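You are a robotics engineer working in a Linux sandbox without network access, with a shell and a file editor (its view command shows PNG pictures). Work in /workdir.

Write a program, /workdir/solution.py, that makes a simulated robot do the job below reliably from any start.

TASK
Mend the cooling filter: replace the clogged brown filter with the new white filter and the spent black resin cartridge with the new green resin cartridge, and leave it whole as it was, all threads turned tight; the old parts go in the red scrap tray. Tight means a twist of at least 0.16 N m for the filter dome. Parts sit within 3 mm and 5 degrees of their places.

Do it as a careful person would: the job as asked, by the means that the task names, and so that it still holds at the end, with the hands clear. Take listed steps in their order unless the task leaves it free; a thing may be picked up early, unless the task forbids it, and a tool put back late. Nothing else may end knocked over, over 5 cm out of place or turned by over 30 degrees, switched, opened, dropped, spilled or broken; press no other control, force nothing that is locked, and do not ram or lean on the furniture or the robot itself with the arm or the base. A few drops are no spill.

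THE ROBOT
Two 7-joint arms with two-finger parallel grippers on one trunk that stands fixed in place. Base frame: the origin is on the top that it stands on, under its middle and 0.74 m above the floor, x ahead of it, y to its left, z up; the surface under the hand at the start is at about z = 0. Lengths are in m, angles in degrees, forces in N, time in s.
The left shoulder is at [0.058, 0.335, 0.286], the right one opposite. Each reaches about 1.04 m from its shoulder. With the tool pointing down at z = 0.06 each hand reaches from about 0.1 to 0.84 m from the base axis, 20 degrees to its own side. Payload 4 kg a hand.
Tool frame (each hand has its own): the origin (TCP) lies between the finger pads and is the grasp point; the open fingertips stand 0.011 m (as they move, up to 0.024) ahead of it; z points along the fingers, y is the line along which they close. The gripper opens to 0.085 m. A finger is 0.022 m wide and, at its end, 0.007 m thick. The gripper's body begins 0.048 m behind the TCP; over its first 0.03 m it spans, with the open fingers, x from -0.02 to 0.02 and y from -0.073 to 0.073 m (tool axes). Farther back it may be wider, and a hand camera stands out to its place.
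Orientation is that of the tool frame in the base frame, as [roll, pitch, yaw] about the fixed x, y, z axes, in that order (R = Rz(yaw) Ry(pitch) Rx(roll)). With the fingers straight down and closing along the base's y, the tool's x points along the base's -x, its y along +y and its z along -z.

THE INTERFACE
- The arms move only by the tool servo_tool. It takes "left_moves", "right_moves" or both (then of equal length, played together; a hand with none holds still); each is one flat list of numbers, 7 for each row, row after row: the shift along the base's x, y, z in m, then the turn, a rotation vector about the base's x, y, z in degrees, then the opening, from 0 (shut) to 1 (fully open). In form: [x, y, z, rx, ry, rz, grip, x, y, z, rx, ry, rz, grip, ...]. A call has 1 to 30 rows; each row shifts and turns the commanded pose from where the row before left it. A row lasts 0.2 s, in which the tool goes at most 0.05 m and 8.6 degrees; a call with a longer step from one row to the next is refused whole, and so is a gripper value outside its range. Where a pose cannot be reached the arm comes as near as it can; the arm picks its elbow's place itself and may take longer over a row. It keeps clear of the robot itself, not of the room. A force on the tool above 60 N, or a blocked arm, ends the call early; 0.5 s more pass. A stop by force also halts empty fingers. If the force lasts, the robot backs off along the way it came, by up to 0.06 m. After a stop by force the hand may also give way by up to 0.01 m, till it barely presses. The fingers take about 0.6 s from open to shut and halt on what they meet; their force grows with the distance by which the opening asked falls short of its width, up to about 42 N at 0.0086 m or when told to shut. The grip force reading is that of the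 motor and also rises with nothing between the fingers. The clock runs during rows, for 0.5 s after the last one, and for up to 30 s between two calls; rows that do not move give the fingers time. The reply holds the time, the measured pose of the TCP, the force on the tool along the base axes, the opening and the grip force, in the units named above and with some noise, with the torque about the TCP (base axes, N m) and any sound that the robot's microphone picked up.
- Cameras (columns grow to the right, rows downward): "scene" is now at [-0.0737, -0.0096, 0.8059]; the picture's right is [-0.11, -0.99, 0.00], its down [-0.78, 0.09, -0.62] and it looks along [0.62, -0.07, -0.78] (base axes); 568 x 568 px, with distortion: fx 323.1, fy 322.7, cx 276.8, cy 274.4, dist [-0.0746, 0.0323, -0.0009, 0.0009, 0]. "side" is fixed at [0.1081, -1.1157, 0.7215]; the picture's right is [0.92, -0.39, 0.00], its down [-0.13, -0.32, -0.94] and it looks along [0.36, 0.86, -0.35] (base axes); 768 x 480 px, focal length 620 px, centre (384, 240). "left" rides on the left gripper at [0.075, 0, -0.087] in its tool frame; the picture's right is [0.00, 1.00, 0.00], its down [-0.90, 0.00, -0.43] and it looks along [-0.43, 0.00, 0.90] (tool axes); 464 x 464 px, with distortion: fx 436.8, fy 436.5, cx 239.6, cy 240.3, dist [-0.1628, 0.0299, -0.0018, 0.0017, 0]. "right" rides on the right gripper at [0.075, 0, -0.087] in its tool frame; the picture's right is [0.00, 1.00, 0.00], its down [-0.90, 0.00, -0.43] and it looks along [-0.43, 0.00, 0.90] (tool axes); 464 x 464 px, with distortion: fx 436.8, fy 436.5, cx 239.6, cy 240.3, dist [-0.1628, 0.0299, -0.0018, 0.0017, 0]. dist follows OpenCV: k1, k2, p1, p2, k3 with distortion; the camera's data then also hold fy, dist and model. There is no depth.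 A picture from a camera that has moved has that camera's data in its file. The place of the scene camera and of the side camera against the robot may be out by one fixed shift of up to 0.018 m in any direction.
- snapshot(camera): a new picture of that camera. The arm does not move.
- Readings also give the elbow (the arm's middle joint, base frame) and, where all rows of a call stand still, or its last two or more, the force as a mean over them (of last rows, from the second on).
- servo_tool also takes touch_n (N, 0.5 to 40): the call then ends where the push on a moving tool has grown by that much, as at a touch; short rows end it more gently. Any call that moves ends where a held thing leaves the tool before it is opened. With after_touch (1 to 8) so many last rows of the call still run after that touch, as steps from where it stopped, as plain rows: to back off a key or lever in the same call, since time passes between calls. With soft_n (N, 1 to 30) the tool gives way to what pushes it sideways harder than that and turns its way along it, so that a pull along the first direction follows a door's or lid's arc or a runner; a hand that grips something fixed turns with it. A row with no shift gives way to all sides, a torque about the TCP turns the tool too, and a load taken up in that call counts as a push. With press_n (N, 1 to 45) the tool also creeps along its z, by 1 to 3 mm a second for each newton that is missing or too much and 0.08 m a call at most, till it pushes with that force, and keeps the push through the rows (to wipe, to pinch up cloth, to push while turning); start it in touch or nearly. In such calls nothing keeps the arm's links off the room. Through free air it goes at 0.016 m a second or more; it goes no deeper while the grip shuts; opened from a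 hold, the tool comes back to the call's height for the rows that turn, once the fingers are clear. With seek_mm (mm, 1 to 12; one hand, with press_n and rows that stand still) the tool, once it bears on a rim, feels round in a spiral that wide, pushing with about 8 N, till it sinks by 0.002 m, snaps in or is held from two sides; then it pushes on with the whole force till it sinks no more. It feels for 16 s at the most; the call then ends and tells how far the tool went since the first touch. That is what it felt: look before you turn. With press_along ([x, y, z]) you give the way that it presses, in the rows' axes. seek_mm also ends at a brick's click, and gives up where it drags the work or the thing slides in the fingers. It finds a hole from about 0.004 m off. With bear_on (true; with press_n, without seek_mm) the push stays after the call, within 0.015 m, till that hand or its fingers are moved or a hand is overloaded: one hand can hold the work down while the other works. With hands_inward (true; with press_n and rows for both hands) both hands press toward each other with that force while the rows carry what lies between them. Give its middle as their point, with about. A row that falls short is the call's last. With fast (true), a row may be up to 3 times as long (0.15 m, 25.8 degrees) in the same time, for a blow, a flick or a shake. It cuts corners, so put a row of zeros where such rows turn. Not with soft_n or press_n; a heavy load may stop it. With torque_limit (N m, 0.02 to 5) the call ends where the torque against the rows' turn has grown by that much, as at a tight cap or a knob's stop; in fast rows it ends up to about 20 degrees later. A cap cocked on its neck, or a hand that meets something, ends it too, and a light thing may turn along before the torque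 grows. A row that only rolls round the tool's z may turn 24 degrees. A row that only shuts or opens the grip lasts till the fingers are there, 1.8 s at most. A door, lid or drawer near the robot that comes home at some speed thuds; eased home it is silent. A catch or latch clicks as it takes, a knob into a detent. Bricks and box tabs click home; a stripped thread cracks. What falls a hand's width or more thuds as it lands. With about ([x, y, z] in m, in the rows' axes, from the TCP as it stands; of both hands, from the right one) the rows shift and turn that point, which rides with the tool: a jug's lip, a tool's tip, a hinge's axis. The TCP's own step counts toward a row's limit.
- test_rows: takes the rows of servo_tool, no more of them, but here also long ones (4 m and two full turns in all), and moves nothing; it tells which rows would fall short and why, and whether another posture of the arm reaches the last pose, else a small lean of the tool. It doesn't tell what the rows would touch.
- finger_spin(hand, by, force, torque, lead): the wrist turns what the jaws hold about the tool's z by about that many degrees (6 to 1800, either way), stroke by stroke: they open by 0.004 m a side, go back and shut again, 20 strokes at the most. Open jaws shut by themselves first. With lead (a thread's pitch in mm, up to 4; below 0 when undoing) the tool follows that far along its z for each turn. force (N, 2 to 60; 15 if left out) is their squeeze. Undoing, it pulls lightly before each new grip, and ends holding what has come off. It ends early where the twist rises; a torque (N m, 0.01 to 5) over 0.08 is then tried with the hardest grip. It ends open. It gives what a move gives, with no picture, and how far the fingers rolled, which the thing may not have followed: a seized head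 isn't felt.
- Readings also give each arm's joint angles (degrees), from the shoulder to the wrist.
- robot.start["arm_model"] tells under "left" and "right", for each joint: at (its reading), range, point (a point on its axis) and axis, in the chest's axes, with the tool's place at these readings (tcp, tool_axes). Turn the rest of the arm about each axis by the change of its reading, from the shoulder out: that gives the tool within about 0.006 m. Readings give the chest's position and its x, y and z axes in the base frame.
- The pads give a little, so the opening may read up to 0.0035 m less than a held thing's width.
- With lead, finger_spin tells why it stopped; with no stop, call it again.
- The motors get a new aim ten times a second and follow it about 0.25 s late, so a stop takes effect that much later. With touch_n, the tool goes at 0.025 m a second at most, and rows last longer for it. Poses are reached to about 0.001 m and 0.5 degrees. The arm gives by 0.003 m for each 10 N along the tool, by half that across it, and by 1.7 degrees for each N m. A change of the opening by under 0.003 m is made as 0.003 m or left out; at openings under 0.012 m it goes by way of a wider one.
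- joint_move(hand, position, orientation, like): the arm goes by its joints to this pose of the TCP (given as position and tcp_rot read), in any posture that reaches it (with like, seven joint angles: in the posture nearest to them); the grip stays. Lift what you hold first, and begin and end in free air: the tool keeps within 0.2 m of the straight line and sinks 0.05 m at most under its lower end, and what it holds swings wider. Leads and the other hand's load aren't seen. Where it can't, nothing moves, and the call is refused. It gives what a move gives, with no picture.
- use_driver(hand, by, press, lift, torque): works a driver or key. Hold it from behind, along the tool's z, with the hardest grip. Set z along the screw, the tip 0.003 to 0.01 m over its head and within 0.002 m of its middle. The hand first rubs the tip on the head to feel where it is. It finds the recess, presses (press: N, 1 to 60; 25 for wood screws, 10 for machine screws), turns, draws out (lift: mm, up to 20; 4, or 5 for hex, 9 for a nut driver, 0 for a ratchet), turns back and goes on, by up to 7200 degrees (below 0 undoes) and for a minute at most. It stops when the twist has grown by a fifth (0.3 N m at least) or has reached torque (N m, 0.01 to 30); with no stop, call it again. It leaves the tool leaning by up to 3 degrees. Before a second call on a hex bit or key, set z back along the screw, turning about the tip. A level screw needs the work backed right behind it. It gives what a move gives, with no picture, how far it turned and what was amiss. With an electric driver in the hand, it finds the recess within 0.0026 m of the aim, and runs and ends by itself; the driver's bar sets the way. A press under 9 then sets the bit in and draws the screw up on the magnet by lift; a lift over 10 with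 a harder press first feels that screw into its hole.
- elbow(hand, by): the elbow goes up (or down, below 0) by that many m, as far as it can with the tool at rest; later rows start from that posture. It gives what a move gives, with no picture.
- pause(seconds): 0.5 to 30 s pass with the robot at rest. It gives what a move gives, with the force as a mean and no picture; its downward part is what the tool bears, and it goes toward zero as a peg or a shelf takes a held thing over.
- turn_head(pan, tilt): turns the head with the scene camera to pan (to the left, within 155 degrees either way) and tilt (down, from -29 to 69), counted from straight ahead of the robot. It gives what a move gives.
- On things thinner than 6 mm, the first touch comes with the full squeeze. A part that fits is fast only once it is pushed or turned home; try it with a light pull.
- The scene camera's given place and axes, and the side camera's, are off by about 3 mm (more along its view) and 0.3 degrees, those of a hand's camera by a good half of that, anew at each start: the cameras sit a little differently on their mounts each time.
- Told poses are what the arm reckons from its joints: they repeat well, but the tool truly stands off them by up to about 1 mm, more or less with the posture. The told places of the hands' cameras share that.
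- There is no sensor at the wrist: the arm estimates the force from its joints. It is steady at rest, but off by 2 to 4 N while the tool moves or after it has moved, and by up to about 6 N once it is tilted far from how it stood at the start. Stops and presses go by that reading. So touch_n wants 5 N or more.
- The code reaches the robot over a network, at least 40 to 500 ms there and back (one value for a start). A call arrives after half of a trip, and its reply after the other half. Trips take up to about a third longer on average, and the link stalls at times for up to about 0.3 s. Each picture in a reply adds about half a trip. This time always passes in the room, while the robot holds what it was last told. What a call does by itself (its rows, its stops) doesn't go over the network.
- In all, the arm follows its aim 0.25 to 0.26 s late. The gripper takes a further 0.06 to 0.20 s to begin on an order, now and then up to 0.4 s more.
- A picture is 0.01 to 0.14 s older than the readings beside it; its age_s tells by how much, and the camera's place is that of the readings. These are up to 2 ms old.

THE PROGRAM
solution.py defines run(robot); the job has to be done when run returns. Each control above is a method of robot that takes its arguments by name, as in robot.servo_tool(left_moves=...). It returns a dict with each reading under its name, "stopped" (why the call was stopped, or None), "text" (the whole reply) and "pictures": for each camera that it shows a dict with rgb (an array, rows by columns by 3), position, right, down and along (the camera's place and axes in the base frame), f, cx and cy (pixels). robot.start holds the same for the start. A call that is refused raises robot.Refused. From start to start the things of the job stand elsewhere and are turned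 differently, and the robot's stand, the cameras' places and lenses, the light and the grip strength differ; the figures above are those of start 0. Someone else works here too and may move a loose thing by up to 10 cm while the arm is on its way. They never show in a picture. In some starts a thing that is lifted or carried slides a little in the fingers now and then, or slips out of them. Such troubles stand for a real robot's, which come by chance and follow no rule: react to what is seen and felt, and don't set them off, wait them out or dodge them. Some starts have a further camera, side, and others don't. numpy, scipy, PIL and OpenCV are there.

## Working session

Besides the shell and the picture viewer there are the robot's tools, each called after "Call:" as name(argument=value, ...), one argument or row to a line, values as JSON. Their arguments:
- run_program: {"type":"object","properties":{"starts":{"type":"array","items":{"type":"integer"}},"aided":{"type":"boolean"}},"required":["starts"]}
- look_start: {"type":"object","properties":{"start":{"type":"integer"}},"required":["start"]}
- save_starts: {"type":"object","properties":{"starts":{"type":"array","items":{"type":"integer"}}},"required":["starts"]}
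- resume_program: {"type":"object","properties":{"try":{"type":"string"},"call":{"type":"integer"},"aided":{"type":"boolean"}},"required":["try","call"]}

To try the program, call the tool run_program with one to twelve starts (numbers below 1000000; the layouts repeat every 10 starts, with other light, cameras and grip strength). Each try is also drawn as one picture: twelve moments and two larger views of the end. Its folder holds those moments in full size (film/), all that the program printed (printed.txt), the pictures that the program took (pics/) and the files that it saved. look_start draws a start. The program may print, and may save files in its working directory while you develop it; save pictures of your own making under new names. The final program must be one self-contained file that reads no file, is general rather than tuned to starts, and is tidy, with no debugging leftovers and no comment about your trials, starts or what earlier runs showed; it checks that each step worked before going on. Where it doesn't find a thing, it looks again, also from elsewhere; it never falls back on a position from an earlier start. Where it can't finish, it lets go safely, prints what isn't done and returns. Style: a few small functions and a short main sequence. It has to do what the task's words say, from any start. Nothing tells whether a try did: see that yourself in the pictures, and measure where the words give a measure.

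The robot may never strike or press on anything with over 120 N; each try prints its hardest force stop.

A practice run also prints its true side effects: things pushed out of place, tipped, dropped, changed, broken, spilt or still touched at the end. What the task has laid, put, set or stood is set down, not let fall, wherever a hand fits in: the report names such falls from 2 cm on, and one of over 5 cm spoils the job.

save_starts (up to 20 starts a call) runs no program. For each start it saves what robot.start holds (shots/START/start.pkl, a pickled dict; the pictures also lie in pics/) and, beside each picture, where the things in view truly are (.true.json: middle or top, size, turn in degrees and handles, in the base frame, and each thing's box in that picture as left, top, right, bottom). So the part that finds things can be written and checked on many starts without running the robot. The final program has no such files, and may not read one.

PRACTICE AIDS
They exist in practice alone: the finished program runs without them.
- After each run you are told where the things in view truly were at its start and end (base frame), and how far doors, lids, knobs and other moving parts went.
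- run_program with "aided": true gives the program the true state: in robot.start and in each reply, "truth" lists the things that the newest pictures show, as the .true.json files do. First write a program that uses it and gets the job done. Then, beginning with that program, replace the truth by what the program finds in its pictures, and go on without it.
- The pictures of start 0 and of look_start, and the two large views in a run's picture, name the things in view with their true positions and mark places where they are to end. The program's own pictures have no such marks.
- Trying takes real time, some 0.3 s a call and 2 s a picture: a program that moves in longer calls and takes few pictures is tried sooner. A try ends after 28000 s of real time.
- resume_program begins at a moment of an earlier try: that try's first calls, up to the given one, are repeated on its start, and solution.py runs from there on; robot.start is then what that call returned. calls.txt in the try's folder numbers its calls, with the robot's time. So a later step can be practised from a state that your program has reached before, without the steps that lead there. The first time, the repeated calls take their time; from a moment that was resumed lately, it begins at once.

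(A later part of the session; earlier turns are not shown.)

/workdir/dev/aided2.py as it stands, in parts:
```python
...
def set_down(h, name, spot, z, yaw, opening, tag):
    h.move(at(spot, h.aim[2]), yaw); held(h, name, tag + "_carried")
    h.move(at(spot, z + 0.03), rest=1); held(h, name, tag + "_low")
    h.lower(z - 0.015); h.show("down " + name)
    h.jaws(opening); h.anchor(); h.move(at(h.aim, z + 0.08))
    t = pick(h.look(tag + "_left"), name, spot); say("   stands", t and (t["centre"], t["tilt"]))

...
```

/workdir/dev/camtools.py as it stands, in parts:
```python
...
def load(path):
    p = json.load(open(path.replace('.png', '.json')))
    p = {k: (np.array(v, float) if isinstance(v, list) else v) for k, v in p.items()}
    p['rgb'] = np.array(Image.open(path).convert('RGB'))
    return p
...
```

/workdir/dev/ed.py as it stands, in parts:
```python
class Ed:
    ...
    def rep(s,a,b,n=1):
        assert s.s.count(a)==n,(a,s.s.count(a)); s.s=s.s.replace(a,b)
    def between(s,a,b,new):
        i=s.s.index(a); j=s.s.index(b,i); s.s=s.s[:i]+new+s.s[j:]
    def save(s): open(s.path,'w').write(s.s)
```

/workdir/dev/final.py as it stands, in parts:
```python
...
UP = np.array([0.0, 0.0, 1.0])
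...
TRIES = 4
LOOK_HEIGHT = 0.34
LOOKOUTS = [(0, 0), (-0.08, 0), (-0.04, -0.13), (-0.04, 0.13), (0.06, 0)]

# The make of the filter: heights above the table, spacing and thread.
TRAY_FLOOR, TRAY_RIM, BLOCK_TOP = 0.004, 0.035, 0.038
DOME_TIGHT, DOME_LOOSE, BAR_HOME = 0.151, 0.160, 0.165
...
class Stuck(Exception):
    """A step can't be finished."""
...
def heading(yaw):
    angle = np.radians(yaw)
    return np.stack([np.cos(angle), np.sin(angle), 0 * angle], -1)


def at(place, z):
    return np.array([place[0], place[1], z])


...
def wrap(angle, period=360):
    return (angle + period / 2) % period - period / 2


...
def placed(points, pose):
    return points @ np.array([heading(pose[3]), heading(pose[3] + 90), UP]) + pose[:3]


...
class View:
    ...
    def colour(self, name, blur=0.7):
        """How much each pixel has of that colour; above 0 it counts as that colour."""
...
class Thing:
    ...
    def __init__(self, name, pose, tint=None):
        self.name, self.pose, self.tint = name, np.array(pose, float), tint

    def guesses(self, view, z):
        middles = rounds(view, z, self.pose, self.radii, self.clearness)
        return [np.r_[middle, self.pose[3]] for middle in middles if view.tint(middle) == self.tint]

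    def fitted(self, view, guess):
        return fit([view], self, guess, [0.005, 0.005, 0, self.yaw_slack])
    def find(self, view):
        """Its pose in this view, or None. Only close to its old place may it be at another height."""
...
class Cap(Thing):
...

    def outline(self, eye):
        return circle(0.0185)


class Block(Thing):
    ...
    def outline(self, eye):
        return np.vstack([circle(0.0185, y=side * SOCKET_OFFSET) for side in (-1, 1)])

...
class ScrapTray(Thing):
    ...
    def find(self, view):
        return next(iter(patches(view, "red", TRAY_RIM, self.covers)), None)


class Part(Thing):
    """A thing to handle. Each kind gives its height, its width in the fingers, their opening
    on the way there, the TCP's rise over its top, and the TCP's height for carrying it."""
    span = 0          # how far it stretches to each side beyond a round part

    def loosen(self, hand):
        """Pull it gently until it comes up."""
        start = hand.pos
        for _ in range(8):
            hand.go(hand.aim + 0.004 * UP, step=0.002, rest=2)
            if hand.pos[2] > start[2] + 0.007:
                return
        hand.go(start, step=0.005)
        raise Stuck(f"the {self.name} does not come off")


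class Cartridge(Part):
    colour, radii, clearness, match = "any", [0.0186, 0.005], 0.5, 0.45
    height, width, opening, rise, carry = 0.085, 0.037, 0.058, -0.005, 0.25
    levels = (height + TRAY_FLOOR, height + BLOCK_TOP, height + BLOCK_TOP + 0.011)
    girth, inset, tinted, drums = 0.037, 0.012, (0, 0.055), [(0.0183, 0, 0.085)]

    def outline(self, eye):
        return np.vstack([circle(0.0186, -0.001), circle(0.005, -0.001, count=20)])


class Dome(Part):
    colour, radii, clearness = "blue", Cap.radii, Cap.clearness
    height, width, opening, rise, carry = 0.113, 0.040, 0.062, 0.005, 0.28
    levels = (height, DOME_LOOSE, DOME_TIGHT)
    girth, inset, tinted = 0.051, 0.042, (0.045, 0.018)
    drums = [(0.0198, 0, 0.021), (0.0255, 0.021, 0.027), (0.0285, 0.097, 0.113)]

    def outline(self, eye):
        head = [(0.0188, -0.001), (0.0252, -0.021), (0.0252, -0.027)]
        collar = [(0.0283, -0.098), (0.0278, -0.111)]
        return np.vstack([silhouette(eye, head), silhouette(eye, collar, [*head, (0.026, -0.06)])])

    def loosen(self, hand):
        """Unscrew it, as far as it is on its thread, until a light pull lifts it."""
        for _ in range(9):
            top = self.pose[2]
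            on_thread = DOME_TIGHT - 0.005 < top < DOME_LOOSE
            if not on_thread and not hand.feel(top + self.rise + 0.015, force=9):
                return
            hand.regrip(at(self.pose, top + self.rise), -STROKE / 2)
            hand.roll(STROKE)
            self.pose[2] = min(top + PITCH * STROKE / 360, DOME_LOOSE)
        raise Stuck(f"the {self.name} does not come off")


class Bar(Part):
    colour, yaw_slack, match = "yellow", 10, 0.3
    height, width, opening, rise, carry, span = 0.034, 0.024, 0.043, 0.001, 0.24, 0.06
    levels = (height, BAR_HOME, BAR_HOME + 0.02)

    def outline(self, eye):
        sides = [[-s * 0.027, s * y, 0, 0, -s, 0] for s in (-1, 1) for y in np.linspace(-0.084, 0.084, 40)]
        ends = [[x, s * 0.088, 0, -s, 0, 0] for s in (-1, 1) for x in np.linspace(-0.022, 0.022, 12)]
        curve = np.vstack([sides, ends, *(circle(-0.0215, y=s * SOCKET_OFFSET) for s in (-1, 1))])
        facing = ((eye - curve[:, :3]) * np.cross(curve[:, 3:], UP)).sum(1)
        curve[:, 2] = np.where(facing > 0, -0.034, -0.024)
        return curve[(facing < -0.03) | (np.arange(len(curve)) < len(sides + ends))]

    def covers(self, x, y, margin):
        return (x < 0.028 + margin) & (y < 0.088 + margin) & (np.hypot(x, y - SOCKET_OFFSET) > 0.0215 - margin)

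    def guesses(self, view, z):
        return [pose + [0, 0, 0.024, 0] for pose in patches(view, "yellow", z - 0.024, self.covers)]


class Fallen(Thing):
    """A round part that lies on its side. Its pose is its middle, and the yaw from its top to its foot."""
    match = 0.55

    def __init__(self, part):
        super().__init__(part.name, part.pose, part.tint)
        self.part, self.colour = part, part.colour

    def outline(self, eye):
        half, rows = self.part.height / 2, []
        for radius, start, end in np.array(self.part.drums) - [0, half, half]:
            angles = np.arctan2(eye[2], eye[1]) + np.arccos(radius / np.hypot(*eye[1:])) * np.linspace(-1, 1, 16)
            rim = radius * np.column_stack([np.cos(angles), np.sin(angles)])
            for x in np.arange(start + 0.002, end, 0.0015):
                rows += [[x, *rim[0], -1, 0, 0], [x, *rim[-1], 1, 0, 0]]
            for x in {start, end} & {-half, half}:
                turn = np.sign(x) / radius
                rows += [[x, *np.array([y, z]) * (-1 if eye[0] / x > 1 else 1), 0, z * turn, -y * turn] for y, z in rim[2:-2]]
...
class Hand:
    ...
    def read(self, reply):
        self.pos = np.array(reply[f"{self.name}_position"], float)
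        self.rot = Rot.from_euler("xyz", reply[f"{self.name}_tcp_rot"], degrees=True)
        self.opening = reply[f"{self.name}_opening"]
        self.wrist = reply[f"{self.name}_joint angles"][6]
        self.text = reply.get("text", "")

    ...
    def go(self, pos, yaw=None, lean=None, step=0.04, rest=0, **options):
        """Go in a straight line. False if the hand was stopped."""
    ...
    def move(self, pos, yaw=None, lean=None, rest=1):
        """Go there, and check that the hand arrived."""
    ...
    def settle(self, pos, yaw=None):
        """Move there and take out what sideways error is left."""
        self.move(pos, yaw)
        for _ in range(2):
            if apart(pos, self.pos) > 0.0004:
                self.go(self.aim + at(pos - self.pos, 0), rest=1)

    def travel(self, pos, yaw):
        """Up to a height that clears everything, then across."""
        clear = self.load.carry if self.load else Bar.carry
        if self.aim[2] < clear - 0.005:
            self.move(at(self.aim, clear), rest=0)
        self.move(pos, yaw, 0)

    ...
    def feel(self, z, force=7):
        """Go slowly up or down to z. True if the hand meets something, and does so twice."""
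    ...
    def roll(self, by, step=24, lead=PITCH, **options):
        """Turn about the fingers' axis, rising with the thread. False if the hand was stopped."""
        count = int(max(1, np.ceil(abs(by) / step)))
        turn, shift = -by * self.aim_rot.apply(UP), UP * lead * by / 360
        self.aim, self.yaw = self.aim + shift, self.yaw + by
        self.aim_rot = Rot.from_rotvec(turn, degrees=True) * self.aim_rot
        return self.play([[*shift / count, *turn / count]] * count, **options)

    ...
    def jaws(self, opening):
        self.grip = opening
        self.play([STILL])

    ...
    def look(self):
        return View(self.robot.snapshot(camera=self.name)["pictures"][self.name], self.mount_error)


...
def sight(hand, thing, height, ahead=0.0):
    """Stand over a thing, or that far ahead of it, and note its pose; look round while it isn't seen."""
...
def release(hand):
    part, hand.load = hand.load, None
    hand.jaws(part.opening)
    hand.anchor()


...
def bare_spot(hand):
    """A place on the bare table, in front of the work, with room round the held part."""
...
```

```bash
cd /workdir/dev && sed -n 420,900p final.py
```

```text
        """Take the measured pose for the commanded one. The wrist joint tells the yaw's whole turns."""
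        axes = self.rot.as_matrix()
        rough = self.side * (150 - self.wrist)
        lean = np.degrees(np.arctan2(axes[2, 0], -axes[2, 2]))
        self.aim, self.aim_rot = self.pos.copy(), self.rot
        self.yaw = rough + wrap(np.degrees(np.arctan2(-axes[0, 1], axes[1, 1])) - rough)
        self.lean = lean if abs(lean) > 20 else 0.0

    def play(self, rows, **options):
        """Run rows of shift and turn. False if they were stopped."""
        for first in range(0, len(rows), 30):
            moves = [float(v) for row in rows[first:first + 30] for v in (*row, self.grip / WIDE)]
            reply = self.robot.servo_tool(**{f"{self.name}_moves": moves}, **options)
            self.read(reply)
            if self.load and (self.opening < self.load.width / 2 or "left the tool" in self.text):
                part, self.load = self.load, None
                part.pose[:2] = self.pos[:2]
                self.anchor()
                raise Dropped(f"the {part.name} slipped out of the fingers")
            if reply["stopped"]:
                self.anchor()
                return False
        return True

    def go(self, pos, yaw=None, lean=None, step=0.04, rest=0, **options):
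        """Go in a straight line. False if the hand was stopped."""
        old = np.array([self.yaw, self.lean])
        new = np.array([self.yaw if yaw is None else yaw, self.lean if lean is None else lean])
        askew = (self.aim_rot * attitude(*old).inv()).as_rotvec(degrees=True)
        shift = np.array(pos, float) - self.aim
        turn = np.linalg.norm(new - old) + np.linalg.norm(askew)
        count = int(np.ceil(max(1, np.linalg.norm(shift) / step, turn / 7.5)))
        rows = []
        for share in np.arange(1, count + 1) / count:
            rot = Rot.from_rotvec((1 - share) * askew, degrees=True) * attitude(*(old + share * (new - old)))
            rows.append([*shift / count, *(rot * self.aim_rot.inv()).as_rotvec(degrees=True)])
            self.aim_rot = rot
        self.aim, (self.yaw, self.lean) = self.aim + shift, new
        return self.play(rows + [STILL] * rest, **options)

    def move(self, pos, yaw=None, lean=None, rest=1):
        """Go there, and check that the hand arrived."""
        yaw, lean = self.yaw if yaw is None else yaw, self.lean if lean is None else lean
        for _ in range(3):
            self.go(pos, yaw, lean, rest=rest)
            if np.linalg.norm(self.pos - pos) < 0.0035 and (self.rot * attitude(yaw, lean).inv()).magnitude() < 0.03:
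                return
            self.anchor()
        raise Stuck(f"the {self.name} hand can't get to {np.round(pos, 2)}")

    def settle(self, pos, yaw=None):
        """Move there and take out what sideways error is left."""
        self.move(pos, yaw)
        for _ in range(2):
            if apart(pos, self.pos) > 0.0004:
                self.go(self.aim + at(pos - self.pos, 0), rest=1)

    def travel(self, pos, yaw):
        """Up to a height that clears everything, then across."""
        clear = self.load.carry if self.load else Bar.carry
        if self.aim[2] < clear - 0.005:
            self.move(at(self.aim, clear), rest=0)
        self.move(pos, yaw, 0)

    def home(self):
        self.travel(np.array([0.42, self.side * 0.38, 0.32]), 0)

    def feel(self, z, force=7):
        """Go slowly up or down to z. True if the hand meets something, and does so twice."""
        for _ in range(8):
            if self.go(at(self.aim, z), step=0.005, touch_n=force):
                return False
            met = self.pos[2]
            further = met + np.clip(z - met, -0.012, 0.012)
            if not self.go(at(self.aim, further), step=0.003, touch_n=force) and abs(self.pos[2] - met) < 0.0015:
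                break
        return True

    def roll(self, by, step=24, lead=PITCH, **options):
        """Turn about the fingers' axis, rising with the thread. False if the hand was stopped."""
        count = int(max(1, np.ceil(abs(by) / step)))
        turn, shift = -by * self.aim_rot.apply(UP), UP * lead * by / 360
        self.aim, self.yaw = self.aim + shift, self.yaw + by
        self.aim_rot = Rot.from_rotvec(turn, degrees=True) * self.aim_rot
        return self.play([[*shift / count, *turn / count]] * count, **options)

    def regrip(self, pos, wrist):
        """Take a dome's cap anew, with the wrist turned that far from the middle of its range."""
        self.jaws(Dome.width + 0.01)
        self.go(pos)
        self.roll(self.side * 150 + wrist - self.yaw, lead=0)
        self.jaws(0)

    def jaws(self, opening):
        self.grip = opening
        self.play([STILL])

    def press(self, force, rows=6, **options):
        self.play([STILL] * rows, press_n=force, press_along=[0, 0, -1], **options)

    def look(self):
        return View(self.robot.snapshot(camera=self.name)["pictures"][self.name], self.mount_error)


# ---------------------------------------------------------------- finding and handling

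def sight(hand, thing, height, ahead=0.0):
    """Stand over a thing, or that far ahead of it, and note its pose; look round while it isn't seen."""
    def stand():
        return at(thing.pose, height) + ahead * heading(thing.pose[3])

    lookouts = [at(thing.pose, LOOK_HEIGHT) + [x, y, 0] for x, y in LOOKOUTS]
    goal = stand()
    for _ in range(len(LOOKOUTS) + TRIES):
        with suppress(Stuck):
            hand.travel(goal, thing.pose[3])
        view = hand.look()
        pose = thing.find(view)
        if pose is not None:
            thing.pose = pose
            if np.linalg.norm(stand() - goal) < 0.01 and abs(pose[3] - hand.yaw) < 10:
                return view
            goal = stand()
        elif lookouts:
            goal = lookouts.pop(0)
        else:
            break
    raise Stuck(f"the {thing.name} is not to be seen")


def calibrate(hand, block):
    """Find how the camera sits on its mount by looking at the block's caps from several sides."""
    for _ in range(TRIES):
        sight(hand, block, LOOK_HEIGHT, -0.04)
        sightings = []
        for turn, height in ((0, 0.32), (0, 0.23), (90, 0.23), (180, 0.23), (180, 0.30)):
            hand.move(at(block.pose, height), block.pose[3] + hand.side * turn)
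            view = hand.look()
            for side in (-1, 1):
                pose, match = fit([view], Cap("cap", block.pose), block.socket(side, DOME_TIGHT), [0.01, 0.01, 0.005, 0], 0.008)
                if match > 0.7:
                    sightings.append((view.picture, side, view.project(pose[:3])))

        def misses(unknown):
            block.pose[[0, 1, 3]] = unknown[6:]
            pixels = [View(picture, unknown[:6]).project(block.socket(side, DOME_TIGHT)[:3]) - pixel
                      for picture, side, pixel in sightings]
            return np.r_[np.ravel(pixels) / 0.6, unknown[:3] / 0.002, unknown[3:6] / 0.004]

        best = least_squares(misses, np.r_[hand.mount_error, block.pose[[0, 1, 3]]], x_scale=[0.001] * 8 + [0.1])
        if len(sightings) >= 8 and np.std(misses(best.x)) < 1.5:
            hand.mount_error = best.x[:6]
            return hand.home()
    raise Stuck(f"the {hand.name} camera's views of the block don't agree")


def measure(part, above, close):
    """A part's pose, with its height, from a view from above and a close one; None if they disagree."""
    pose, match = fit([above, close], part, part.pose, [0.005, 0.005, 0.005, part.yaw_slack], 0.005)
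    return pose if match > 0.7 * part.match and apart(pose, part.pose) < 0.007 else None


def in_hand(hand):
    """The pose of the held part, which may have sunk or turned in the fingers."""
    part, view = hand.load, hand.look()
    guesses = [np.r_[hand.pos - (part.rise + sunk) * UP, hand.yaw] for sunk in (0, 0.005, 0.01, 0.015)]
    fits = [fit([view], part, guess, [0.0005, 0.0005, 0.01, part.yaw_slack], 0.008 if part.span else 0.004) for guess in guesses]
    return max(fits, key=lambda found: found[1])[0]


def grasp(hand, part):
    """Find a part and shut the fingers on it. False if it wasn't there after all."""
    hand.jaws(part.opening)
    above = sight(hand, part, part.carry)
    hand.settle(at(part.pose, part.carry), part.pose[3])
    if hand.feel(part.pose[2] + part.rise, force=8):
        return False
    pose = measure(part, above, hand.look())
    if pose is None:
        return False
    part.pose = pose
    hand.settle(pose[:3] + part.rise * UP, pose[3])
    hand.jaws(0)
    return abs(hand.opening - part.width) < 0.004


def take(hand, part):
    """Lift a part out of its place, and go for it again if it gets away."""
    for _ in range(TRIES):
        with suppress(Dropped):
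            if grasp(hand, part):
                part.loosen(hand)
                hand.load = part
                hand.go(at(hand.aim, part.carry), step=0.02)
                return
    raise Stuck(f"the {part.name} can't be picked up")


def lower(hand, place):
    """Lower the held part by touch. True if it came to rest at the place's height."""
    part = hand.load
    seat = place[2] + part.rise
    hand.travel(at(place, part.carry), place[3])
    hand.settle(at(place, part.carry))
    if not hand.feel(seat + 0.04):
        hand.settle(at(place, seat + 0.04), hand.yaw + place[3] - in_hand(hand)[3])
        if hand.feel(seat - 0.012) and abs(in_hand(hand)[2] - place[2]) < 0.006:
            part.pose = np.array(place)
            return True
    hand.go(at(hand.aim, part.carry), step=0.02)
    return False


def release(hand):
    part, hand.load = hand.load, None
    hand.jaws(part.opening)
    hand.anchor()


def stands(hand, part):
    """Draw the open hand up, and see whether the part stays where it was put."""
    hand.move(hand.aim, part.pose[3])
    close = hand.look()
    hand.move(at(hand.aim, part.carry))
    pose = measure(part, hand.look(), close)
    if pose is None:
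        return False
    sits, part.pose = abs(pose[2] - part.pose[2]) < 0.0035, pose
    return sits


def bring(hand, part, find_place, fasten=None):
    """Put a part on the place that find_place() shows, fasten it there, and check it."""
    for _ in range(TRIES + 2):
        with suppress(Dropped):
            if hand.load is None:
                take(hand, part)
            if lower(hand, find_place(hand)):
                fast = fasten is None or fasten(hand, part)
                release(hand)
                if stands(hand, part) and fast:
                    return
    raise Stuck(f"the {part.name} does not go into its place")


# ---------------------------------------------------------------- places

def bare_spot(hand):
    """A place on the bare table, in front of the work, with room round the held part."""
    part = hand.load
    for y in hand.side * np.array([0.40, 0.12] if part.span else [0.12, 0.30, -0.04, 0.44]):
        hand.travel(np.array([0.37, y, LOOK_HEIGHT]), 0)
        view = hand.look()
        grid, table = view.plan(view.colour("table", 1.5), 0)
        room = cv2.distanceTransform(np.uint8(np.pad(table > 0, 1)), cv2.DIST_L2, 5)[1:-1, 1:-1] / 1000
        room = cv2.erode(room, np.ones((1, int(2000 * part.span) + 1))) * (abs(grid[..., 0] - 0.36) < 0.06)
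        best = np.unravel_index(np.argmax(np.minimum(room, 0.075) - 0.02 * abs(grid[..., 1] - y)), room.shape)
        if room[best] > 0.05:
            return np.r_[at(grid[best], part.height), 0]
    raise Stuck(f"there is no room on the table for the {part.name}")


def scrap_spot(tray, end, hand):
    sight(hand, tray, LOOK_HEIGHT)
    middle = placed(np.array([0, end * 0.045, 0]), tray.pose)
    return np.r_[at(middle, TRAY_FLOOR + Cartridge.height), tray.pose[3] + hand.side * 45]


def socket_spot(socket, hand):
    sight(hand, socket, Cartridge.carry)
    return socket.pose + [0, 0, Cartridge.height, 0]


def neck_spot(cartridge, play, hand):
    """The neck is hidden; it lies under its cartridge, off by the play that was seen before."""
    sight(hand, cartridge, Dome.carry, 0.045)
    return np.r_[at(cartridge.pose[:3] + play, DOME_LOOSE), cartridge.pose[3]]


def post_spot(block, hand):
    sight(hand, block, Bar.carry, 0.045)
    return np.r_[at(block.pose, BAR_HOME + 0.002), block.pose[3]]


# ---------------------------------------------------------------- fastenings

def screw_down(hand, dome):
    """Turn briskly while the thread runs free, then slowly until the dome turns no more."""
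    turned = room = stops = 0
    while turned < THREAD + 360:
        if room < 30:
            top = max(DOME_LOOSE - PITCH * turned / 360, DOME_TIGHT)
            hand.regrip(at(dome.pose, top + dome.rise), STROKE / 2)
            room = STROKE
        free, yaw = THREAD - 55 - turned, hand.yaw
        if free > 10 and not stops:
            through = hand.roll(-min(room, free), torque_limit=0.5)
        else:
            through = hand.roll(-27, step=0.9, torque_limit=0.35)
        gained = yaw - hand.yaw
        turned, room = turned + gained, room - gained
        stops = 0 if through else 1 if gained > 4 else stops + 1
        if stops > 1 + (free > 10):
            dome.pose[2] = DOME_TIGHT
            return turned > THREAD - 40
    return False


def snap_home(hand, bar):
    """Press the bar down until it snaps, and try it with a light pull."""
    for force in (15, 25, 30, 35, 40, 45, 45):
        hand.press(force)
        if "snap" in hand.text:
            break
    hand.press(1, rows=10)
    hand.anchor()
    seat = hand.aim
    hand.go(seat + 0.005 * UP, step=0.002, rest=3)
    holds = hand.pos[2] < seat[2] + 0.002
    hand.go(seat, step=0.002, rest=1)
    bar.pose[2] = BAR_HOME
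    return holds


@contextmanager
def held_down(hand, block):
    """Hold the loose block down by the nearer dome, from the side."""
    def withdraw():
        hand.jaws(WIDE)
        hand.anchor()
        hand.move(body + 0.1 * back)
        hand.move(hand.aim + 0.1 * UP)
        hand.home()

    for _ in range(TRIES):
        cap = Cap("cap", block.socket(hand.side, DOME_TIGHT), "blue")
        yaw = hand.side * np.clip(90 + hand.side * block.pose[3], 70, 95)
        body, back = at(cap.pose, 0.085), -attitude(yaw, 70).apply(UP)
        hand.move(body + 0.1 * back + 0.1 * UP, yaw, 70)
        hand.go(body + 0.07 * back, step=0.02, rest=1)
        seen = cap.find(hand.look())
        if seen is not None and apart(seen, body) < 0.01 and hand.go(body + 0.005 * back, step=0.015, rest=1, touch_n=10):
            hand.jaws(0)
            if abs(hand.opening - 0.051) < 0.004:
                break
        withdraw()
        sight(hand, block, LOOK_HEIGHT, -0.04)
        hand.home()
    else:
        raise Stuck("the block can't be held")
    hand.press(20, bear_on=True)
    try:
        yield
    finally:
        hand.press(1)
        withdraw()


# ---------------------------------------------------------------- the job

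class Job:
    def __init__(self, robot):
        self.left, self.right = Hand(robot, "left"), Hand(robot, "right")
        self.block = Block("filter block", [0.46, 0, DOME_TIGHT, 0])
        self.tray = ScrapTray("scrap tray", [0.49, 0.28, TRAY_RIM, 0])
        self.bar, self.domes, self.necks = None, [], []

    def look_round(self):
        self.left.home()
        calibrate(self.right, self.block)
        calibrate(self.left, self.block)

    def remove_bar(self):
        self.bar = Bar("locking bar", np.r_[at(self.block.pose, BAR_HOME), self.block.pose[3]])
        with held_down(self.left, self.block):
            take(self.right, self.bar)
        bring(self.right, self.bar, bare_spot)

    def remove_domes(self):
        for hand in (self.right, self.left):
            self.domes.append(Dome("dome", self.block.socket(hand.side, DOME_TIGHT), "blue"))
            bring(hand, self.domes[-1], bare_spot)
            hand.home()

    def replace(self, old_tint, new_tint, side):
        old = Cartridge(f"{old_tint} cartridge", self.block.socket(side, BLOCK_TOP + Cartridge.height), old_tint)
        old.pose[3] = self.block.pose[3] + 45
        take(self.left, old)
        socket = Socket("empty socket", np.r_[at(old.pose, BLOCK_TOP), self.block.pose[3] - 45])
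        bring(self.left, old, partial(scrap_spot, self.tray, -side))
        self.left.home()
        new = Cartridge(f"{new_tint} cartridge", [0.48, -0.28, TRAY_FLOOR + Cartridge.height, -45], new_tint)
        bring(self.right, new, partial(socket_spot, socket))
        self.necks.append((new, socket.pose[:3] - new.pose[:3]))
        self.right.home()

    def refit_domes(self):
        self.necks.sort(key=lambda neck: neck[0].pose[1])
        for hand, dome, (cartridge, play) in zip((self.right, self.left), self.domes, self.necks):
            cartridge.pose[3] = self.block.pose[3] + hand.side * 45
            bring(hand, dome, partial(neck_spot, cartridge, play), screw_down)
            hand.home()

    def refit_bar(self):
        bring(self.right, self.bar, partial(post_spot, self.block), snap_home)


def let_go(hand):
    """Set down what the hand still holds, and take it out of the way."""
    with suppress(Stuck, Dropped):
        if hand.load:
            with suppress(Stuck):
                hand.travel(at(bare_spot(hand), hand.load.carry), 0)
            hand.feel(hand.load.height - 0.02)
    hand.load = None
    with suppress(Stuck):
        hand.jaws(Dome.opening)
        hand.anchor()
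        hand.home()


def run(robot):
    job = Job(robot)
    steps = [("find the filter block", job.look_round),
             ("take off the locking bar", job.remove_bar),
             ("unscrew the domes", job.remove_domes),
             ("replace the filter", partial(job.replace, "brown", "white", -1)),
             ("replace the resin cartridge", partial(job.replace, "black", "green", 1)),
             ("screw the domes on tight", job.refit_domes),
             ("put the locking bar back", job.refit_bar)]
    try:
        while steps:
            steps[0][1]()
            steps.pop(0)
        print("The cooling filter is mended.")
    except (Stuck, robot.Refused) as trouble:
        print(f"Stopped: {trouble}. Not done: {'; '.join(what for what, _ in steps)}.")
    for hand in sorted((job.left, job.right), key=lambda hand: abs(hand.pos[1])):
        let_go(hand)
```

```bash
cd /workdir/dev && cat hook.py; cat drop.py; cat ed.py; cat pv.py; ls; ls /workdir
```

```text
# ================= development trace =================
import json as _json, traceback as _tb
np.set_printoptions(precision=4, suppress=True, linewidth=220)
_T, _NOW, _PICS, _DEPTH = [], [0.0], [], [0]
def _say(*a):
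    _T.append(f"{_NOW[0]:6.1f} " + "  " * _DEPTH[0] + " ".join(str(x) for x in a)); open("trace.txt", "w").write("\n".join(_T))
def _fmt(x):
    if isinstance(x, Hand): return x.name[0].upper()
    if isinstance(x, Thing): return x.name
    if isinstance(x, (View, partial)) or callable(x): return ""
    return str(x)
def _trace(owner, name, enter=False):
    f = owner[name] if isinstance(owner, dict) else getattr(owner, name)
    def g(*a, **k):
        label = name + "(" + " ".join(filter(None, map(_fmt, a))) + ")"
        if enter: _say(">", label); _DEPTH[0] += 1
        try: r = f(*a, **k)
        except BaseException as e:
            _DEPTH[0] -= enter; _say("!!", label, repr(e)); raise
        _DEPTH[0] -= enter
        h = next((x for x in a if isinstance(x, Hand)), None)
        _say("<" if enter else "=", label, _fmt(r), *([h.pos, round(float(h.yaw), 1), h.opening, _LAST.get(h.name)] if h else []), *(["q", round(_Q[0], 2), "pic", len(_PICS)] if name in ("find", "measure", "in_hand") else []))
        return r
    if isinstance(owner, dict): owner[name] = g
    else: setattr(owner, name, g)
_LAST, _Q = {}, [0]
_fit = fit
def fit(*a, **k):
    r = _fit(*a, **k); _Q[0] = float(r[1]); return r
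_read = Hand.read
def _read2(s, r):
    _read(s, r); _NOW[0] = r.get("time", 0); _LAST[s.name] = (r[s.name + "_ft_force"], r[s.name + "_wrist_torque"][2], np.round(r[s.name + "_joint angles"]).astype(int).tolist())
    x = [l for l in r.get("text", "").split("\n") if l and not l.startswith(("left", "right", "chest", "head", "time", "truth")) and "as much as was asked" not in l and "torque grew" not in l]
    if x and _NOW[0]: _say("   !", s.name, [l[:150] for l in x])
Hand.read = _read2
_look = Hand.look
def _look2(s):
    v = _look(s); _PICS.append(dict(hand=s.name, time=_NOW[0], pos=s.pos.tolist(), yaw=float(s.yaw), err=s.mount_error.tolist())); _json.dump(_PICS, open("pics.json", "w")); return v
Hand.look = _look2
_move = Hand.move
def _move2(s, pos, *a, **k):
    t = _NOW[0]; anchors = _A[0]
    try: _move(s, pos, *a, **k)
    finally:
        if _A[0] != anchors: _say("   ? move retried", s.name, _A[0] - anchors, np.array(pos), s.pos, a, _LAST.get(s.name))
Hand.move = _move2
_A = [0]; _anchor = Hand.anchor
def _anchor2(s): _A[0] += 1; _anchor(s)
Hand.anchor = _anchor2
for _n in ("calibrate", "take", "bring", "screw_down", "snap_home", "let_go"): _trace(globals(), _n, True)
for _n in ("measure", "in_hand", "grasp", "lower", "stands", "bare_spot", "scrap_spot", "socket_spot", "neck_spot", "post_spot"): _trace(globals(), _n)
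_trace(Thing, "find"); _trace(ScrapTray, "find"); _trace(Hand, "feel"); _trace(Hand, "press"); _trace(Part, "loosen"); _trace(Dome, "loosen")
_roll = Hand.roll
def _roll2(s, by, **k):
    y = s.yaw; r = _roll(s, by, **k)
    if "torque_limit" in k: _say("roll", round(by), r, "gained", round(y - s.yaw, 1), s.pos, _LAST.get(s.name))
    return r
Hand.roll = _roll2


# ================= drop experiment =================
import json as _json
LOG, TRUTH = [], [None]
_read = Hand.read
def _read2(s, r):
    _read(s, r); s.time = r.get("time", 0)
    if "truth" in r: TRUTH[0] = r["truth"]
Hand.read = _read2
TAG = ["work"]
def _look(s):
    r = s.robot.snapshot(camera=s.name)
    LOG.append(dict(tag=TAG[0], hand=s.name, pos=s.pos.tolist(), yaw=float(s.yaw), err=s.mount_error.tolist(), truth=r["truth"], time=s.time))
    _json.dump(LOG, open("log.json", "w")); TRUTH[0] = r["truth"]
    return View(r["pictures"][s.name], s.mount_error)
Hand.look = _look

def run(robot):
    rng = np.random.default_rng(int(1e4 * abs(sum(robot.start["left_position"]) + robot.start["pictures"]["left"]["f"])))
    job = Job(robot); L, R = job.left, job.right
    def drop(hand, goal, name):
        share = rng.uniform(0.0, 1.0); part, hand.load = hand.load, None
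        hand.go(hand.aim + share * (np.array(goal) - hand.aim), hand.yaw * (1 - share))
        where = hand.pos.copy(); hand.grip = part.opening
        hand.go(goal, 0, rest=10)
        TAG[0] = name; c = where
        hand.travel(np.array([np.clip(c[0], 0.36, 0.55), c[1], LOOK_HEIGHT]), 0); hand.look()
        for k in range(3):
            ts = [t for t in TRUTH[0] if name in t["name"] and "centre" in t]
            if ts:
                t = max(ts, key=lambda t: t["tilt"] - 10 * apart(t["centre"], where)); c = t["centre"]
            off = rng.uniform(-1, 1, 2) * ([0.1, 0.15] if k == 0 or not ts else [0.02, 0.02])
            with suppress(Stuck):
                hand.travel(np.array([np.clip(c[0] + off[0], 0.33, 0.6), np.clip(c[1] + off[1], -0.3 if hand is L else -0.6, 0.6 if hand is L else 0.3), LOOK_HEIGHT if k < 2 else 0.26]), rng.uniform(-30, 30) * (k > 0))
            hand.look()
        print(name, "from", np.round(where, 2).tolist(), "->", *([t["centre"], t["tilt"], t["yaw"]] if ts else ["?"]))
        TAG[0] = "work"; hand.home()
    job.look_round()
    def attempt(f):
        try: f()
        except Exception as e:
            print("skipped", repr(e)); TAG[0] = "work"; let_go(L); let_go(R)
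    def bar():
        job.bar = Bar("locking bar", np.r_[at(job.block.pose, BAR_HOME), job.block.pose[3]])
        with held_down(L, job.block): take(R, job.bar)
        drop(R, [0.37, -0.4, LOOK_HEIGHT], "bar")
    attempt(bar)
    for hand in (R, L):
        def dome():
            take(hand, Dome("dome", job.block.socket(hand.side, DOME_TIGHT), "blue")); drop(hand, [0.35, hand.side * 0.19, 0.3], "dome")
        attempt(dome)
    for tint, side in (("brown", -1), ("black", 1)):
        def old():
            c = Cartridge(tint, job.block.socket(side, BLOCK_TOP + Cartridge.height), tint); c.pose[3] = job.block.pose[3] + 45
            take(L, c); drop(L, [0.49, 0.28, LOOK_HEIGHT], tint)
        attempt(old)
    for tint, side in (("white", -1), ("green", 1)):
        def new():
            take(R, Cartridge(tint, [0.48, -0.28, TRAY_FLOOR + Cartridge.height, -45], tint)); drop(R, job.block.socket(side, 0.25)[:3], tint)
        attempt(new)
class Ed:
    def __init__(s,path): s.path=path; s.s=open(path).read()
    def rep(s,a,b,n=1):
        assert s.s.count(a)==n,(a,s.s.count(a)); s.s=s.s.replace(a,b)
    def between(s,a,b,new):
        i=s.s.index(a); j=s.s.index(b,i); s.s=s.s[:i]+new+s.s[j:]
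    def save(s): open(s.path,'w').write(s.s)
import glob, sys
from PIL import Image, ImageDraw
def files(run): return sorted((f for f in glob.glob(f'/workdir/runs/{run}/pics/*.png') if not f.split('/')[-1].startswith('000_')), key=lambda f:int(f.split('/')[-1].split('_')[0]))
def sheet(items, out, cols=3):
    W=Image.new('RGB',(464*cols,464*((len(items)+cols-1)//cols)))
    for i,(run,n) in enumerate(items):
        im=Image.open(files(run)[n-1]).convert('RGB').resize((464,464)); ImageDraw.Draw(im).text((4,4),f'{run} {n}',fill=(255,0,255)); W.paste(im,(464*(i%cols),464*(i//cols)))
    W.save(out)
if __name__=='__main__':
    sheet([(sys.argv[1],int(n)) for n in sys.argv[2:]],'/tmp/v.png')
aided1.py
aided2.py
cal.pkl
camtools.py
data.py
dbg.py
drop.py
e1.py
e2.py
e3.py
e4.py
e5.py
e6.py
e7.py
e8.py
e9.py
ed.py
final.py
final_v1.py
final_v2.py
head1.py
hook.py
lib0.py
ly.py
mont.py
pv.py
t1.py
t10.py
t11.py
t12.py
t13.py
t2.py
t3.py
t4.py
t5.py
t6.py
t7.py
t8.py
t9.py
v13.py
vis.py
dev
pics
runs
shots
solution.py
start0
tmp
```

```bash
cd /workdir/dev && cp final_v2.py ../solution.py && cp final.py final_wip.py && cat > e10.py <<'EOF'
from ed import Ed
e = Ed('final.py')
e.rep('''LOOKOUTS = [(0, 0), (-0.08, 0), (-0.04, -0.13), (-0.04, 0.13), (0.06, 0)]
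''', '''LOOKOUTS = [(0, 0), (-0.08, 0), (-0.04, -0.13), (-0.04, 0.13), (0.06, 0)]
MID_WRIST = 150       # the left hand's yaw in the middle of its wrist's range
''')
e.rep('''        self.name, self.pose, self.tint = name, np.array(pose, float), tint

''', '''        self.name, self.pose, self.tint = name, np.array(pose, float), tint

    @property
    def view_yaw(self):
        return self.pose[3]

''')
e.rep('''    """A thing to handle. Each kind gives its height, its width in the fingers, their opening
    on the way there, the TCP's rise over its top, and the TCP's height for carrying it."""
    span = 0          # how far it stretches to each side beyond a round part
''', '''    """A thing to handle. Each kind gives its height, its width in the fingers, their opening
    on the way there, the TCP's rise over its top, and the TCP's height for carrying it."""
    span = 0          # how far it stretches to each side beyond a round part
    drums = ()        # a round part from the side: radius, and from where to where below its top
    lanes = (0.12, 0.30, -0.04, 0.44)     # how far to the hand's side it is best put down
''')
e.rep('''    girth, inset, tinted, drums = 0.037, 0.012, (0, 0.055), [(0.0183, 0, 0.085)]
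''', '''    drums, girth, inset, tinted, side_match = [(0.0183, 0, 0.085)], 0.037, 0.012, (0, 0.055), 0.65
''')
e.rep('''    girth, inset, tinted = 0.051, 0.042, (0.045, 0.018)
    drums = [(0.0198, 0, 0.021), (0.0255, 0.021, 0.027), (0.0285, 0.097, 0.113)]
''', '''    drums = [(0.0198, 0, 0.021), (0.0255, 0.021, 0.027), (0.0285, 0.097, 0.113)]
    girth, inset, tinted, side_match = 0.051, 0.042, (0.045, 0.018), 0.38
''')
e.rep('''    levels = (height, BAR_HOME, BAR_HOME + 0.02)
''', '''    levels, lanes = (height, BAR_HOME, BAR_HOME + 0.02), (0.40, 0.12)
''')
e.between('''    """A round part that lies on its side.''', '''    def outline(self, eye):
        half''', '''    """A round part that lies on its side. Its pose is its middle, and the yaw from its top to its foot.
    The part gives its girth, the grip's inset from its top, and the middle and reach of its colour."""
    view_yaw = 0

    def __init__(self, part):
        super().__init__(part.name, part.pose, part.tint)
        self.part, self.colour, self.match = part, part.colour, part.side_match

''')
e.rep("rough = self.side * (150 - self.wrist)", "rough = self.side * (MID_WRIST - self.wrist)")
e.rep("self.roll(self.side * 150 + wrist - self.yaw, lead=0)", "self.roll(self.side * MID_WRIST + wrist - self.yaw, lead=0)")
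e.rep("                part.pose[:2] = self.pos[:2]\n", "                part.pose[:3] = at(self.pos, part.height)\n")
e.between('def sight(', 'def calibrate', '''def sight(hand, thing, height, ahead=0.0, further=()):
    """Stand over a thing, or that far ahead of it, and note its pose; look round while it isn't seen."""
    def stand():
        return at(thing.pose, height) + ahead * heading(thing.view_yaw)

    lookouts = [at(thing.pose, LOOK_HEIGHT) + [x, y, 0] for x, y in LOOKOUTS]
    lookouts += sorted(further, key=partial(apart, thing.pose))
    goal = stand()
    for _ in range(len(lookouts) + TRIES):
        with suppress(Stuck):
            hand.travel(goal, thing.view_yaw)
        view = hand.look()
        pose = thing.find(view)
        if pose is not None:
            thing.pose = pose
            if np.linalg.norm(stand() - goal) < 0.01 and abs(thing.view_yaw - hand.yaw) < 10:
                return view
            goal = stand()
        elif lookouts:
            goal = lookouts.pop(0)
        else:
            break
    raise Stuck(f"the {thing.name} is not to be seen")


''')
e.rep('''    above = sight(hand, part, part.carry)
    hand.settle(at(part.pose, part.carry), part.pose[3])
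''', '''    try:
        above = sight(hand, part, part.carry)
    except Stuck:
        if not part.drums:
            raise
        stand_up(hand, part)
        return False
    hand.settle(at(part.pose, part.carry), part.pose[3])
''')
e.rep('''    """Lift a part out of its place, and go for it again if it gets away."""
    for _ in range(TRIES):
''', '''    """Lift a part out of its place, and go for it again if it gets away."""
    for _ in range(TRIES + 2):
''')
e.rep('''def stands(hand, part):''', '''def set_down(hand, lanes=(), yaw=0, lean=0):
    """Put the held part on the table by touch, wherever there is room."""
    part = hand.load
    with suppress(Stuck):
        hand.travel(at(bare_spot(hand, lanes), part.carry), yaw)
    hand.move(hand.aim, yaw, lean)
    hand.feel(0.015)
    release(hand)
    part.pose = np.r_[at(hand.pos, part.height), 0]
    hand.move(at(hand.aim, part.carry))


def pinch(hand, fallen, turn):
    """Shut the fingers on a lying part near its top, with the hand turned that far from its axis."""
    part, middle = fallen.part, hand.side * MID_WRIST
    spot = placed(np.array([part.inset - part.height / 2, 0, 0]), fallen.pose)
    hand.jaws(part.girth + 0.01)
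    with suppress(Stuck):
        hand.travel(at(spot, part.carry), middle + wrap(fallen.pose[3] + turn - middle))
        hand.feel(0.015)
        hand.go(hand.pos + 0.003 * UP, rest=1)
        if hand.pos[2] < 0.075:
            hand.jaws(0)
            if abs(hand.opening - part.girth) < 0.005:
                return True
            hand.jaws(part.girth + 0.01)
    return False


def stand_up(hand, part):
    """Find a part that has fallen over and put it on its foot, by tipping the hand. If the hand
    only gets at it the other way round, lay it in the open, where it can be taken again."""
    fallen = Fallen(part)
    sight(hand, fallen, part.carry, further=[np.array([x, hand.side * y, LOOK_HEIGHT])
                                             for x in (0.34, 0.5) for y in (-0.2, 0, 0.22, 0.44)])
    part.pose[:3] = at(fallen.pose, part.height)
    for turn, lean in ((0, 85), (180, 0)):
        if pinch(hand, fallen, turn):
            hand.load = part
            hand.go(at(hand.aim, part.carry), step=0.02)
            return set_down(hand, (0.45, 0.30), hand.side * 90, lean)


def stands(hand, part):''')
e.rep('''    for _ in range(TRIES + 2):
        with suppress(Dropped):
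            if hand.load is None:''', '''    for attempt in range(TRIES + 2):
        with suppress(Dropped):
            if hand.load is None:''')
e.rep('''                if stands(hand, part) and fast:
                    return
''', '''                if stands(hand, part) and fast:
                    return
            elif attempt % 2:
                set_down(hand)
''')
e.rep('''def bare_spot(hand):''', '''def bare_spot(hand, lanes=()):''')
e.rep('''np.array([0.40, 0.12] if part.span else [0.12, 0.30, -0.04, 0.44]):''', '''np.array(lanes + part.lanes):''')
e.between('''        if hand.load:
            with suppress(Stuck):
                hand.travel(at(bare_spot''', '''    hand.load = None
    with''', '''        if hand.load:
            set_down(hand)
''')
e.save()
EOF
python3 e10.py && python3 -c "import ast;ast.parse(open('final.py').read())" && python3 - <<'EOF'
import pickle,glob
s=pickle.load(open(sorted(glob.glob('/workdir/shots/*/start.pkl'))[0],'rb'))
for h in ('left','right'):
    m=s['arm_model'][h]
    print(h, m if not isinstance(m,dict) else {k:(v if k!='joints' else [j['range'] for j in v]) for k,v in m.items()})
EOF
cat t9.py | head -60; ls /workdir/runs
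```

```text
left {'at': [-17.18, 22.15, -61.1, 82.04, 19.3, 86.98, 136.94], 'range': [[-175.0, 175.0], [-126.0, 126.0], [-175.0, 175.0], [2.0, 145.0], [-175.0, 175.0], [-117.0, 117.0], [-175.0, 175.0]], 'point': [[0.06, 0.33, -0.1283], [0.0584, 0.3351, 0.0], [0.1323, 0.3646, 0.1949], [0.204, 0.3836, 0.3919], [0.352, 0.237, 0.3831], [0.4292, 0.1646, 0.3775], [0.4291, 0.1644, 0.2101]], 'axis': [[0.0, 0.0, -1.0], [-0.2953, 0.9554, 0.0], [0.3602, 0.1113, 0.9262], [0.632, 0.7012, -0.33], [0.7294, -0.6821, -0.0522], [0.683, 0.7304, 0.0], [0.0003, -0.0003, -1.0]], 'slides': [False, False, False, False, False, False, False], 'tcp': [0.4292, 0.1644, 0.068], 'tool_axes': [[-1.0, 0.0003, -0.0003], [0.0003, 1.0, -0.0003], [0.0003, -0.0003, -1.0]]}
right {'at': [-37.24, 19.23, -75.08, 87.87, 18.54, 87.05, 142.13], 'range': [[-175.0, 175.0], [-126.0, 126.0], [-175.0, 175.0], [2.0, 145.0], [-175.0, 175.0], [-117.0, 117.0], [-175.0, 175.0]], 'point': [[0.06, -0.33, -0.1283], [0.0567, -0.3343, 0.0], [0.108, -0.3813, 0.1987], [0.1596, -0.4184, 0.3994], [0.3201, -0.2855, 0.391], [0.4034, -0.2203, 0.3858], [0.4034, -0.2199, 0.2183]], 'axis': [[0.0, 0.0, 1.0], [0.6052, 0.7961, 0.0], [-0.2622, 0.1993, -0.9442], [-0.5706, 0.7571, 0.3182], [-0.7875, -0.6143, 0.0496], [-0.6151, 0.7885, 0.0007], [-0.001, -0.0016, 1.0]], 'slides': [False, False, False, False, False, False, False], 'tcp': [0.4036, -0.2197, 0.0763], 'tool_axes': [[-1.0, -0.0015, -0.001], [-0.0015, 1.0, 0.0016], [0.001, 0.0016, -1.0]]}
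import sys; sys.path.insert(0,'/workdir/dev')
from data import *; import pickle, time
import final as F; from final import *
np.set_printoptions(precision=2, suppress=True, linewidth=200)
CAL=pickle.load(open('/workdir/dev/cal.pkl','rb'))
def view(e,cal=True): return View(load(e['path']),CAL[e['run'],e['hand']] if cal else np.zeros(6))
def truth(e,name,near):
    T=[t for t in e['truth'] if name in t['name'] and 'centre' in t]
    return min(T,key=lambda t:apart(t['centre'],near)) if T else None
def tp(t): return np.array([*t['centre'][:2],t['foot_top_z'][1],wrap(t['yaw']-90,180)])
rng=np.random.default_rng(0)
Q=[]
_fit=F.fit
def spy(*a,**k):
    r=_fit(*a,**k); Q.append(r[1]); return r
F.fit=spy
def report(label,E,miss):
    E=np.array(E)
    print(f'{label:34s} n {len(E)} miss {miss}', 'mean',E.mean(0),'sd',E.std(0)[:4],'max',abs(E).max(0)[:4],'minq',E[:,4].min().round(2)) if len(E) else print(label,'NONE',miss)
def err(e,pose,c,bar=False):
    o=heading(e['yaw']); l=heading(e['yaw']+90); d=(pose-c)[:3]*1000
    return [d@o,d@l,d[2],wrap(pose[3]-c[3],180) if bar else 0,Q[-1] if Q else 0]
def test(label,tag,k,make,true,bar=False,cal=True,jit=0.02):
    E=[];miss=[]
    for e in find(tag,k=k):
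        c=true(e)
        if c is None: continue
        th=make(c+[*rng.uniform(-jit,jit,2),0,0]); p=th.find(view(e,cal))
        if p is None or apart(p,c)>0.012: miss.append((e['run'][4:],None if p is None else round(apart(p,c),3))); continue
        E.append(err(e,p,c,bar))
    report(label+' '+tag,E,miss)
def T(name): 
    def f(e):
        t=truth(e,name,e['pos']); return None if t is None else tp(t)
    return f
def blockpose(e):
    D=sorted([t for t in e['truth'] if 'dome' in t['name'] and 'centre' in t],key=lambda t:t['centre'][1])
    if len(D)<2 or max(abs(d['centre'][2]-0.095) for d in D)>0.002: return None
    a,b=(np.array(d['centre']) for d in D); return np.r_[at((a+b)/2,0.151),np.degrees(np.arctan2(a[0]-b[0],b[1]-a[1]))]
if __name__=='__main__':
    test('block','survey',2,lambda c:Block('b',[0.46,0,0.151,0]),blockpose,True,False)
    for k in (0,5): test('block','calib',k,lambda c:Block('b',[0.46,0,0.151,0]),blockpose,True,False)
    test('block','barback_beside',None,lambda c:Block('b',c),blockpose,True)
    test('cap','hold0',None,lambda c:Cap('b',c,'blue'),T('dome'),jit=0.005)
    for tag in ('dome_reach0','parked_reach0','domepark_left','dome_done'): test('dome',tag,None,lambda c:Dome('b',c,'blue'),T('dome'))
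    for tag,k in (('survey',2),('calib',0),('calib',1),('bar_reach0',None),('barpark_left',None),('barback_reach0',None),('end',None)): test('bar',tag,k,lambda c:Bar('b',c),T('bar'),True)
    for tag,k,n in (('survey',1,'white'),('survey',1,'green'),('old_reach0',0,'brown'),('old_reach0',1,'black'),('new_reach0',0,'white'),('new_reach0',1,'green'),('domeon_beside',0,'white'),('domeon_beside',1,'green'),('scrap_left',0,'brown'),('scrap_left',1,'black')): test(n,tag,k,lambda c:Cartridge('b',c,n),T(n))
    for k,n in ((0,'brown'),(1,'black')):
        def sock(e):
            e0=find('old_reach0',['/workdir/runs/'+e['run']])[k]; return np.r_[at(truth(e0,n,e0['pos'])['centre'],0.038),0]
        test('socket','new_over',k,lambda c:Socket('b',c),sock)
    test('tray','survey',0,lambda c:ScrapTray('b',[0.46,0.28,0.035,0]),T('red scrap'),True)
    test('tray','tray',None,lambda c:ScrapTray('b',[0.46,0.28,0.035,0]),T('red scrap'),True)
002_start0
003_start0
004_start0
004_start1
004_start2
005_start0
006_start0
007_start0
008_start0
009_start1
010_start1
011_start1
012_start1
013_start1
014_start1
015_start1
016_start2
016_start3
016_start4
016_start5
017_start10
017_start1000
017_start11
017_start13
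017_start148
017_start259
017_start26
017_start37
017_start6
017_start7
017_start8
017_start9
018_start10
018_start2
018_start3
018_start6
018_start8
018_start9
019_start108
019_start119
019_start20
019_start228
019_start31
019_start339
019_start42
019_start53
019_start64
019_start75
019_start86
019_start97
020_start0
020_start1
020_start2
020_start3
020_start4
020_start5
020_start6
020_start7
020_start8
020_start9
021_start0
021_start1
021_start2
021_start3
021_start4
021_start5
021_start6
021_start7
021_start8
021_start9
```

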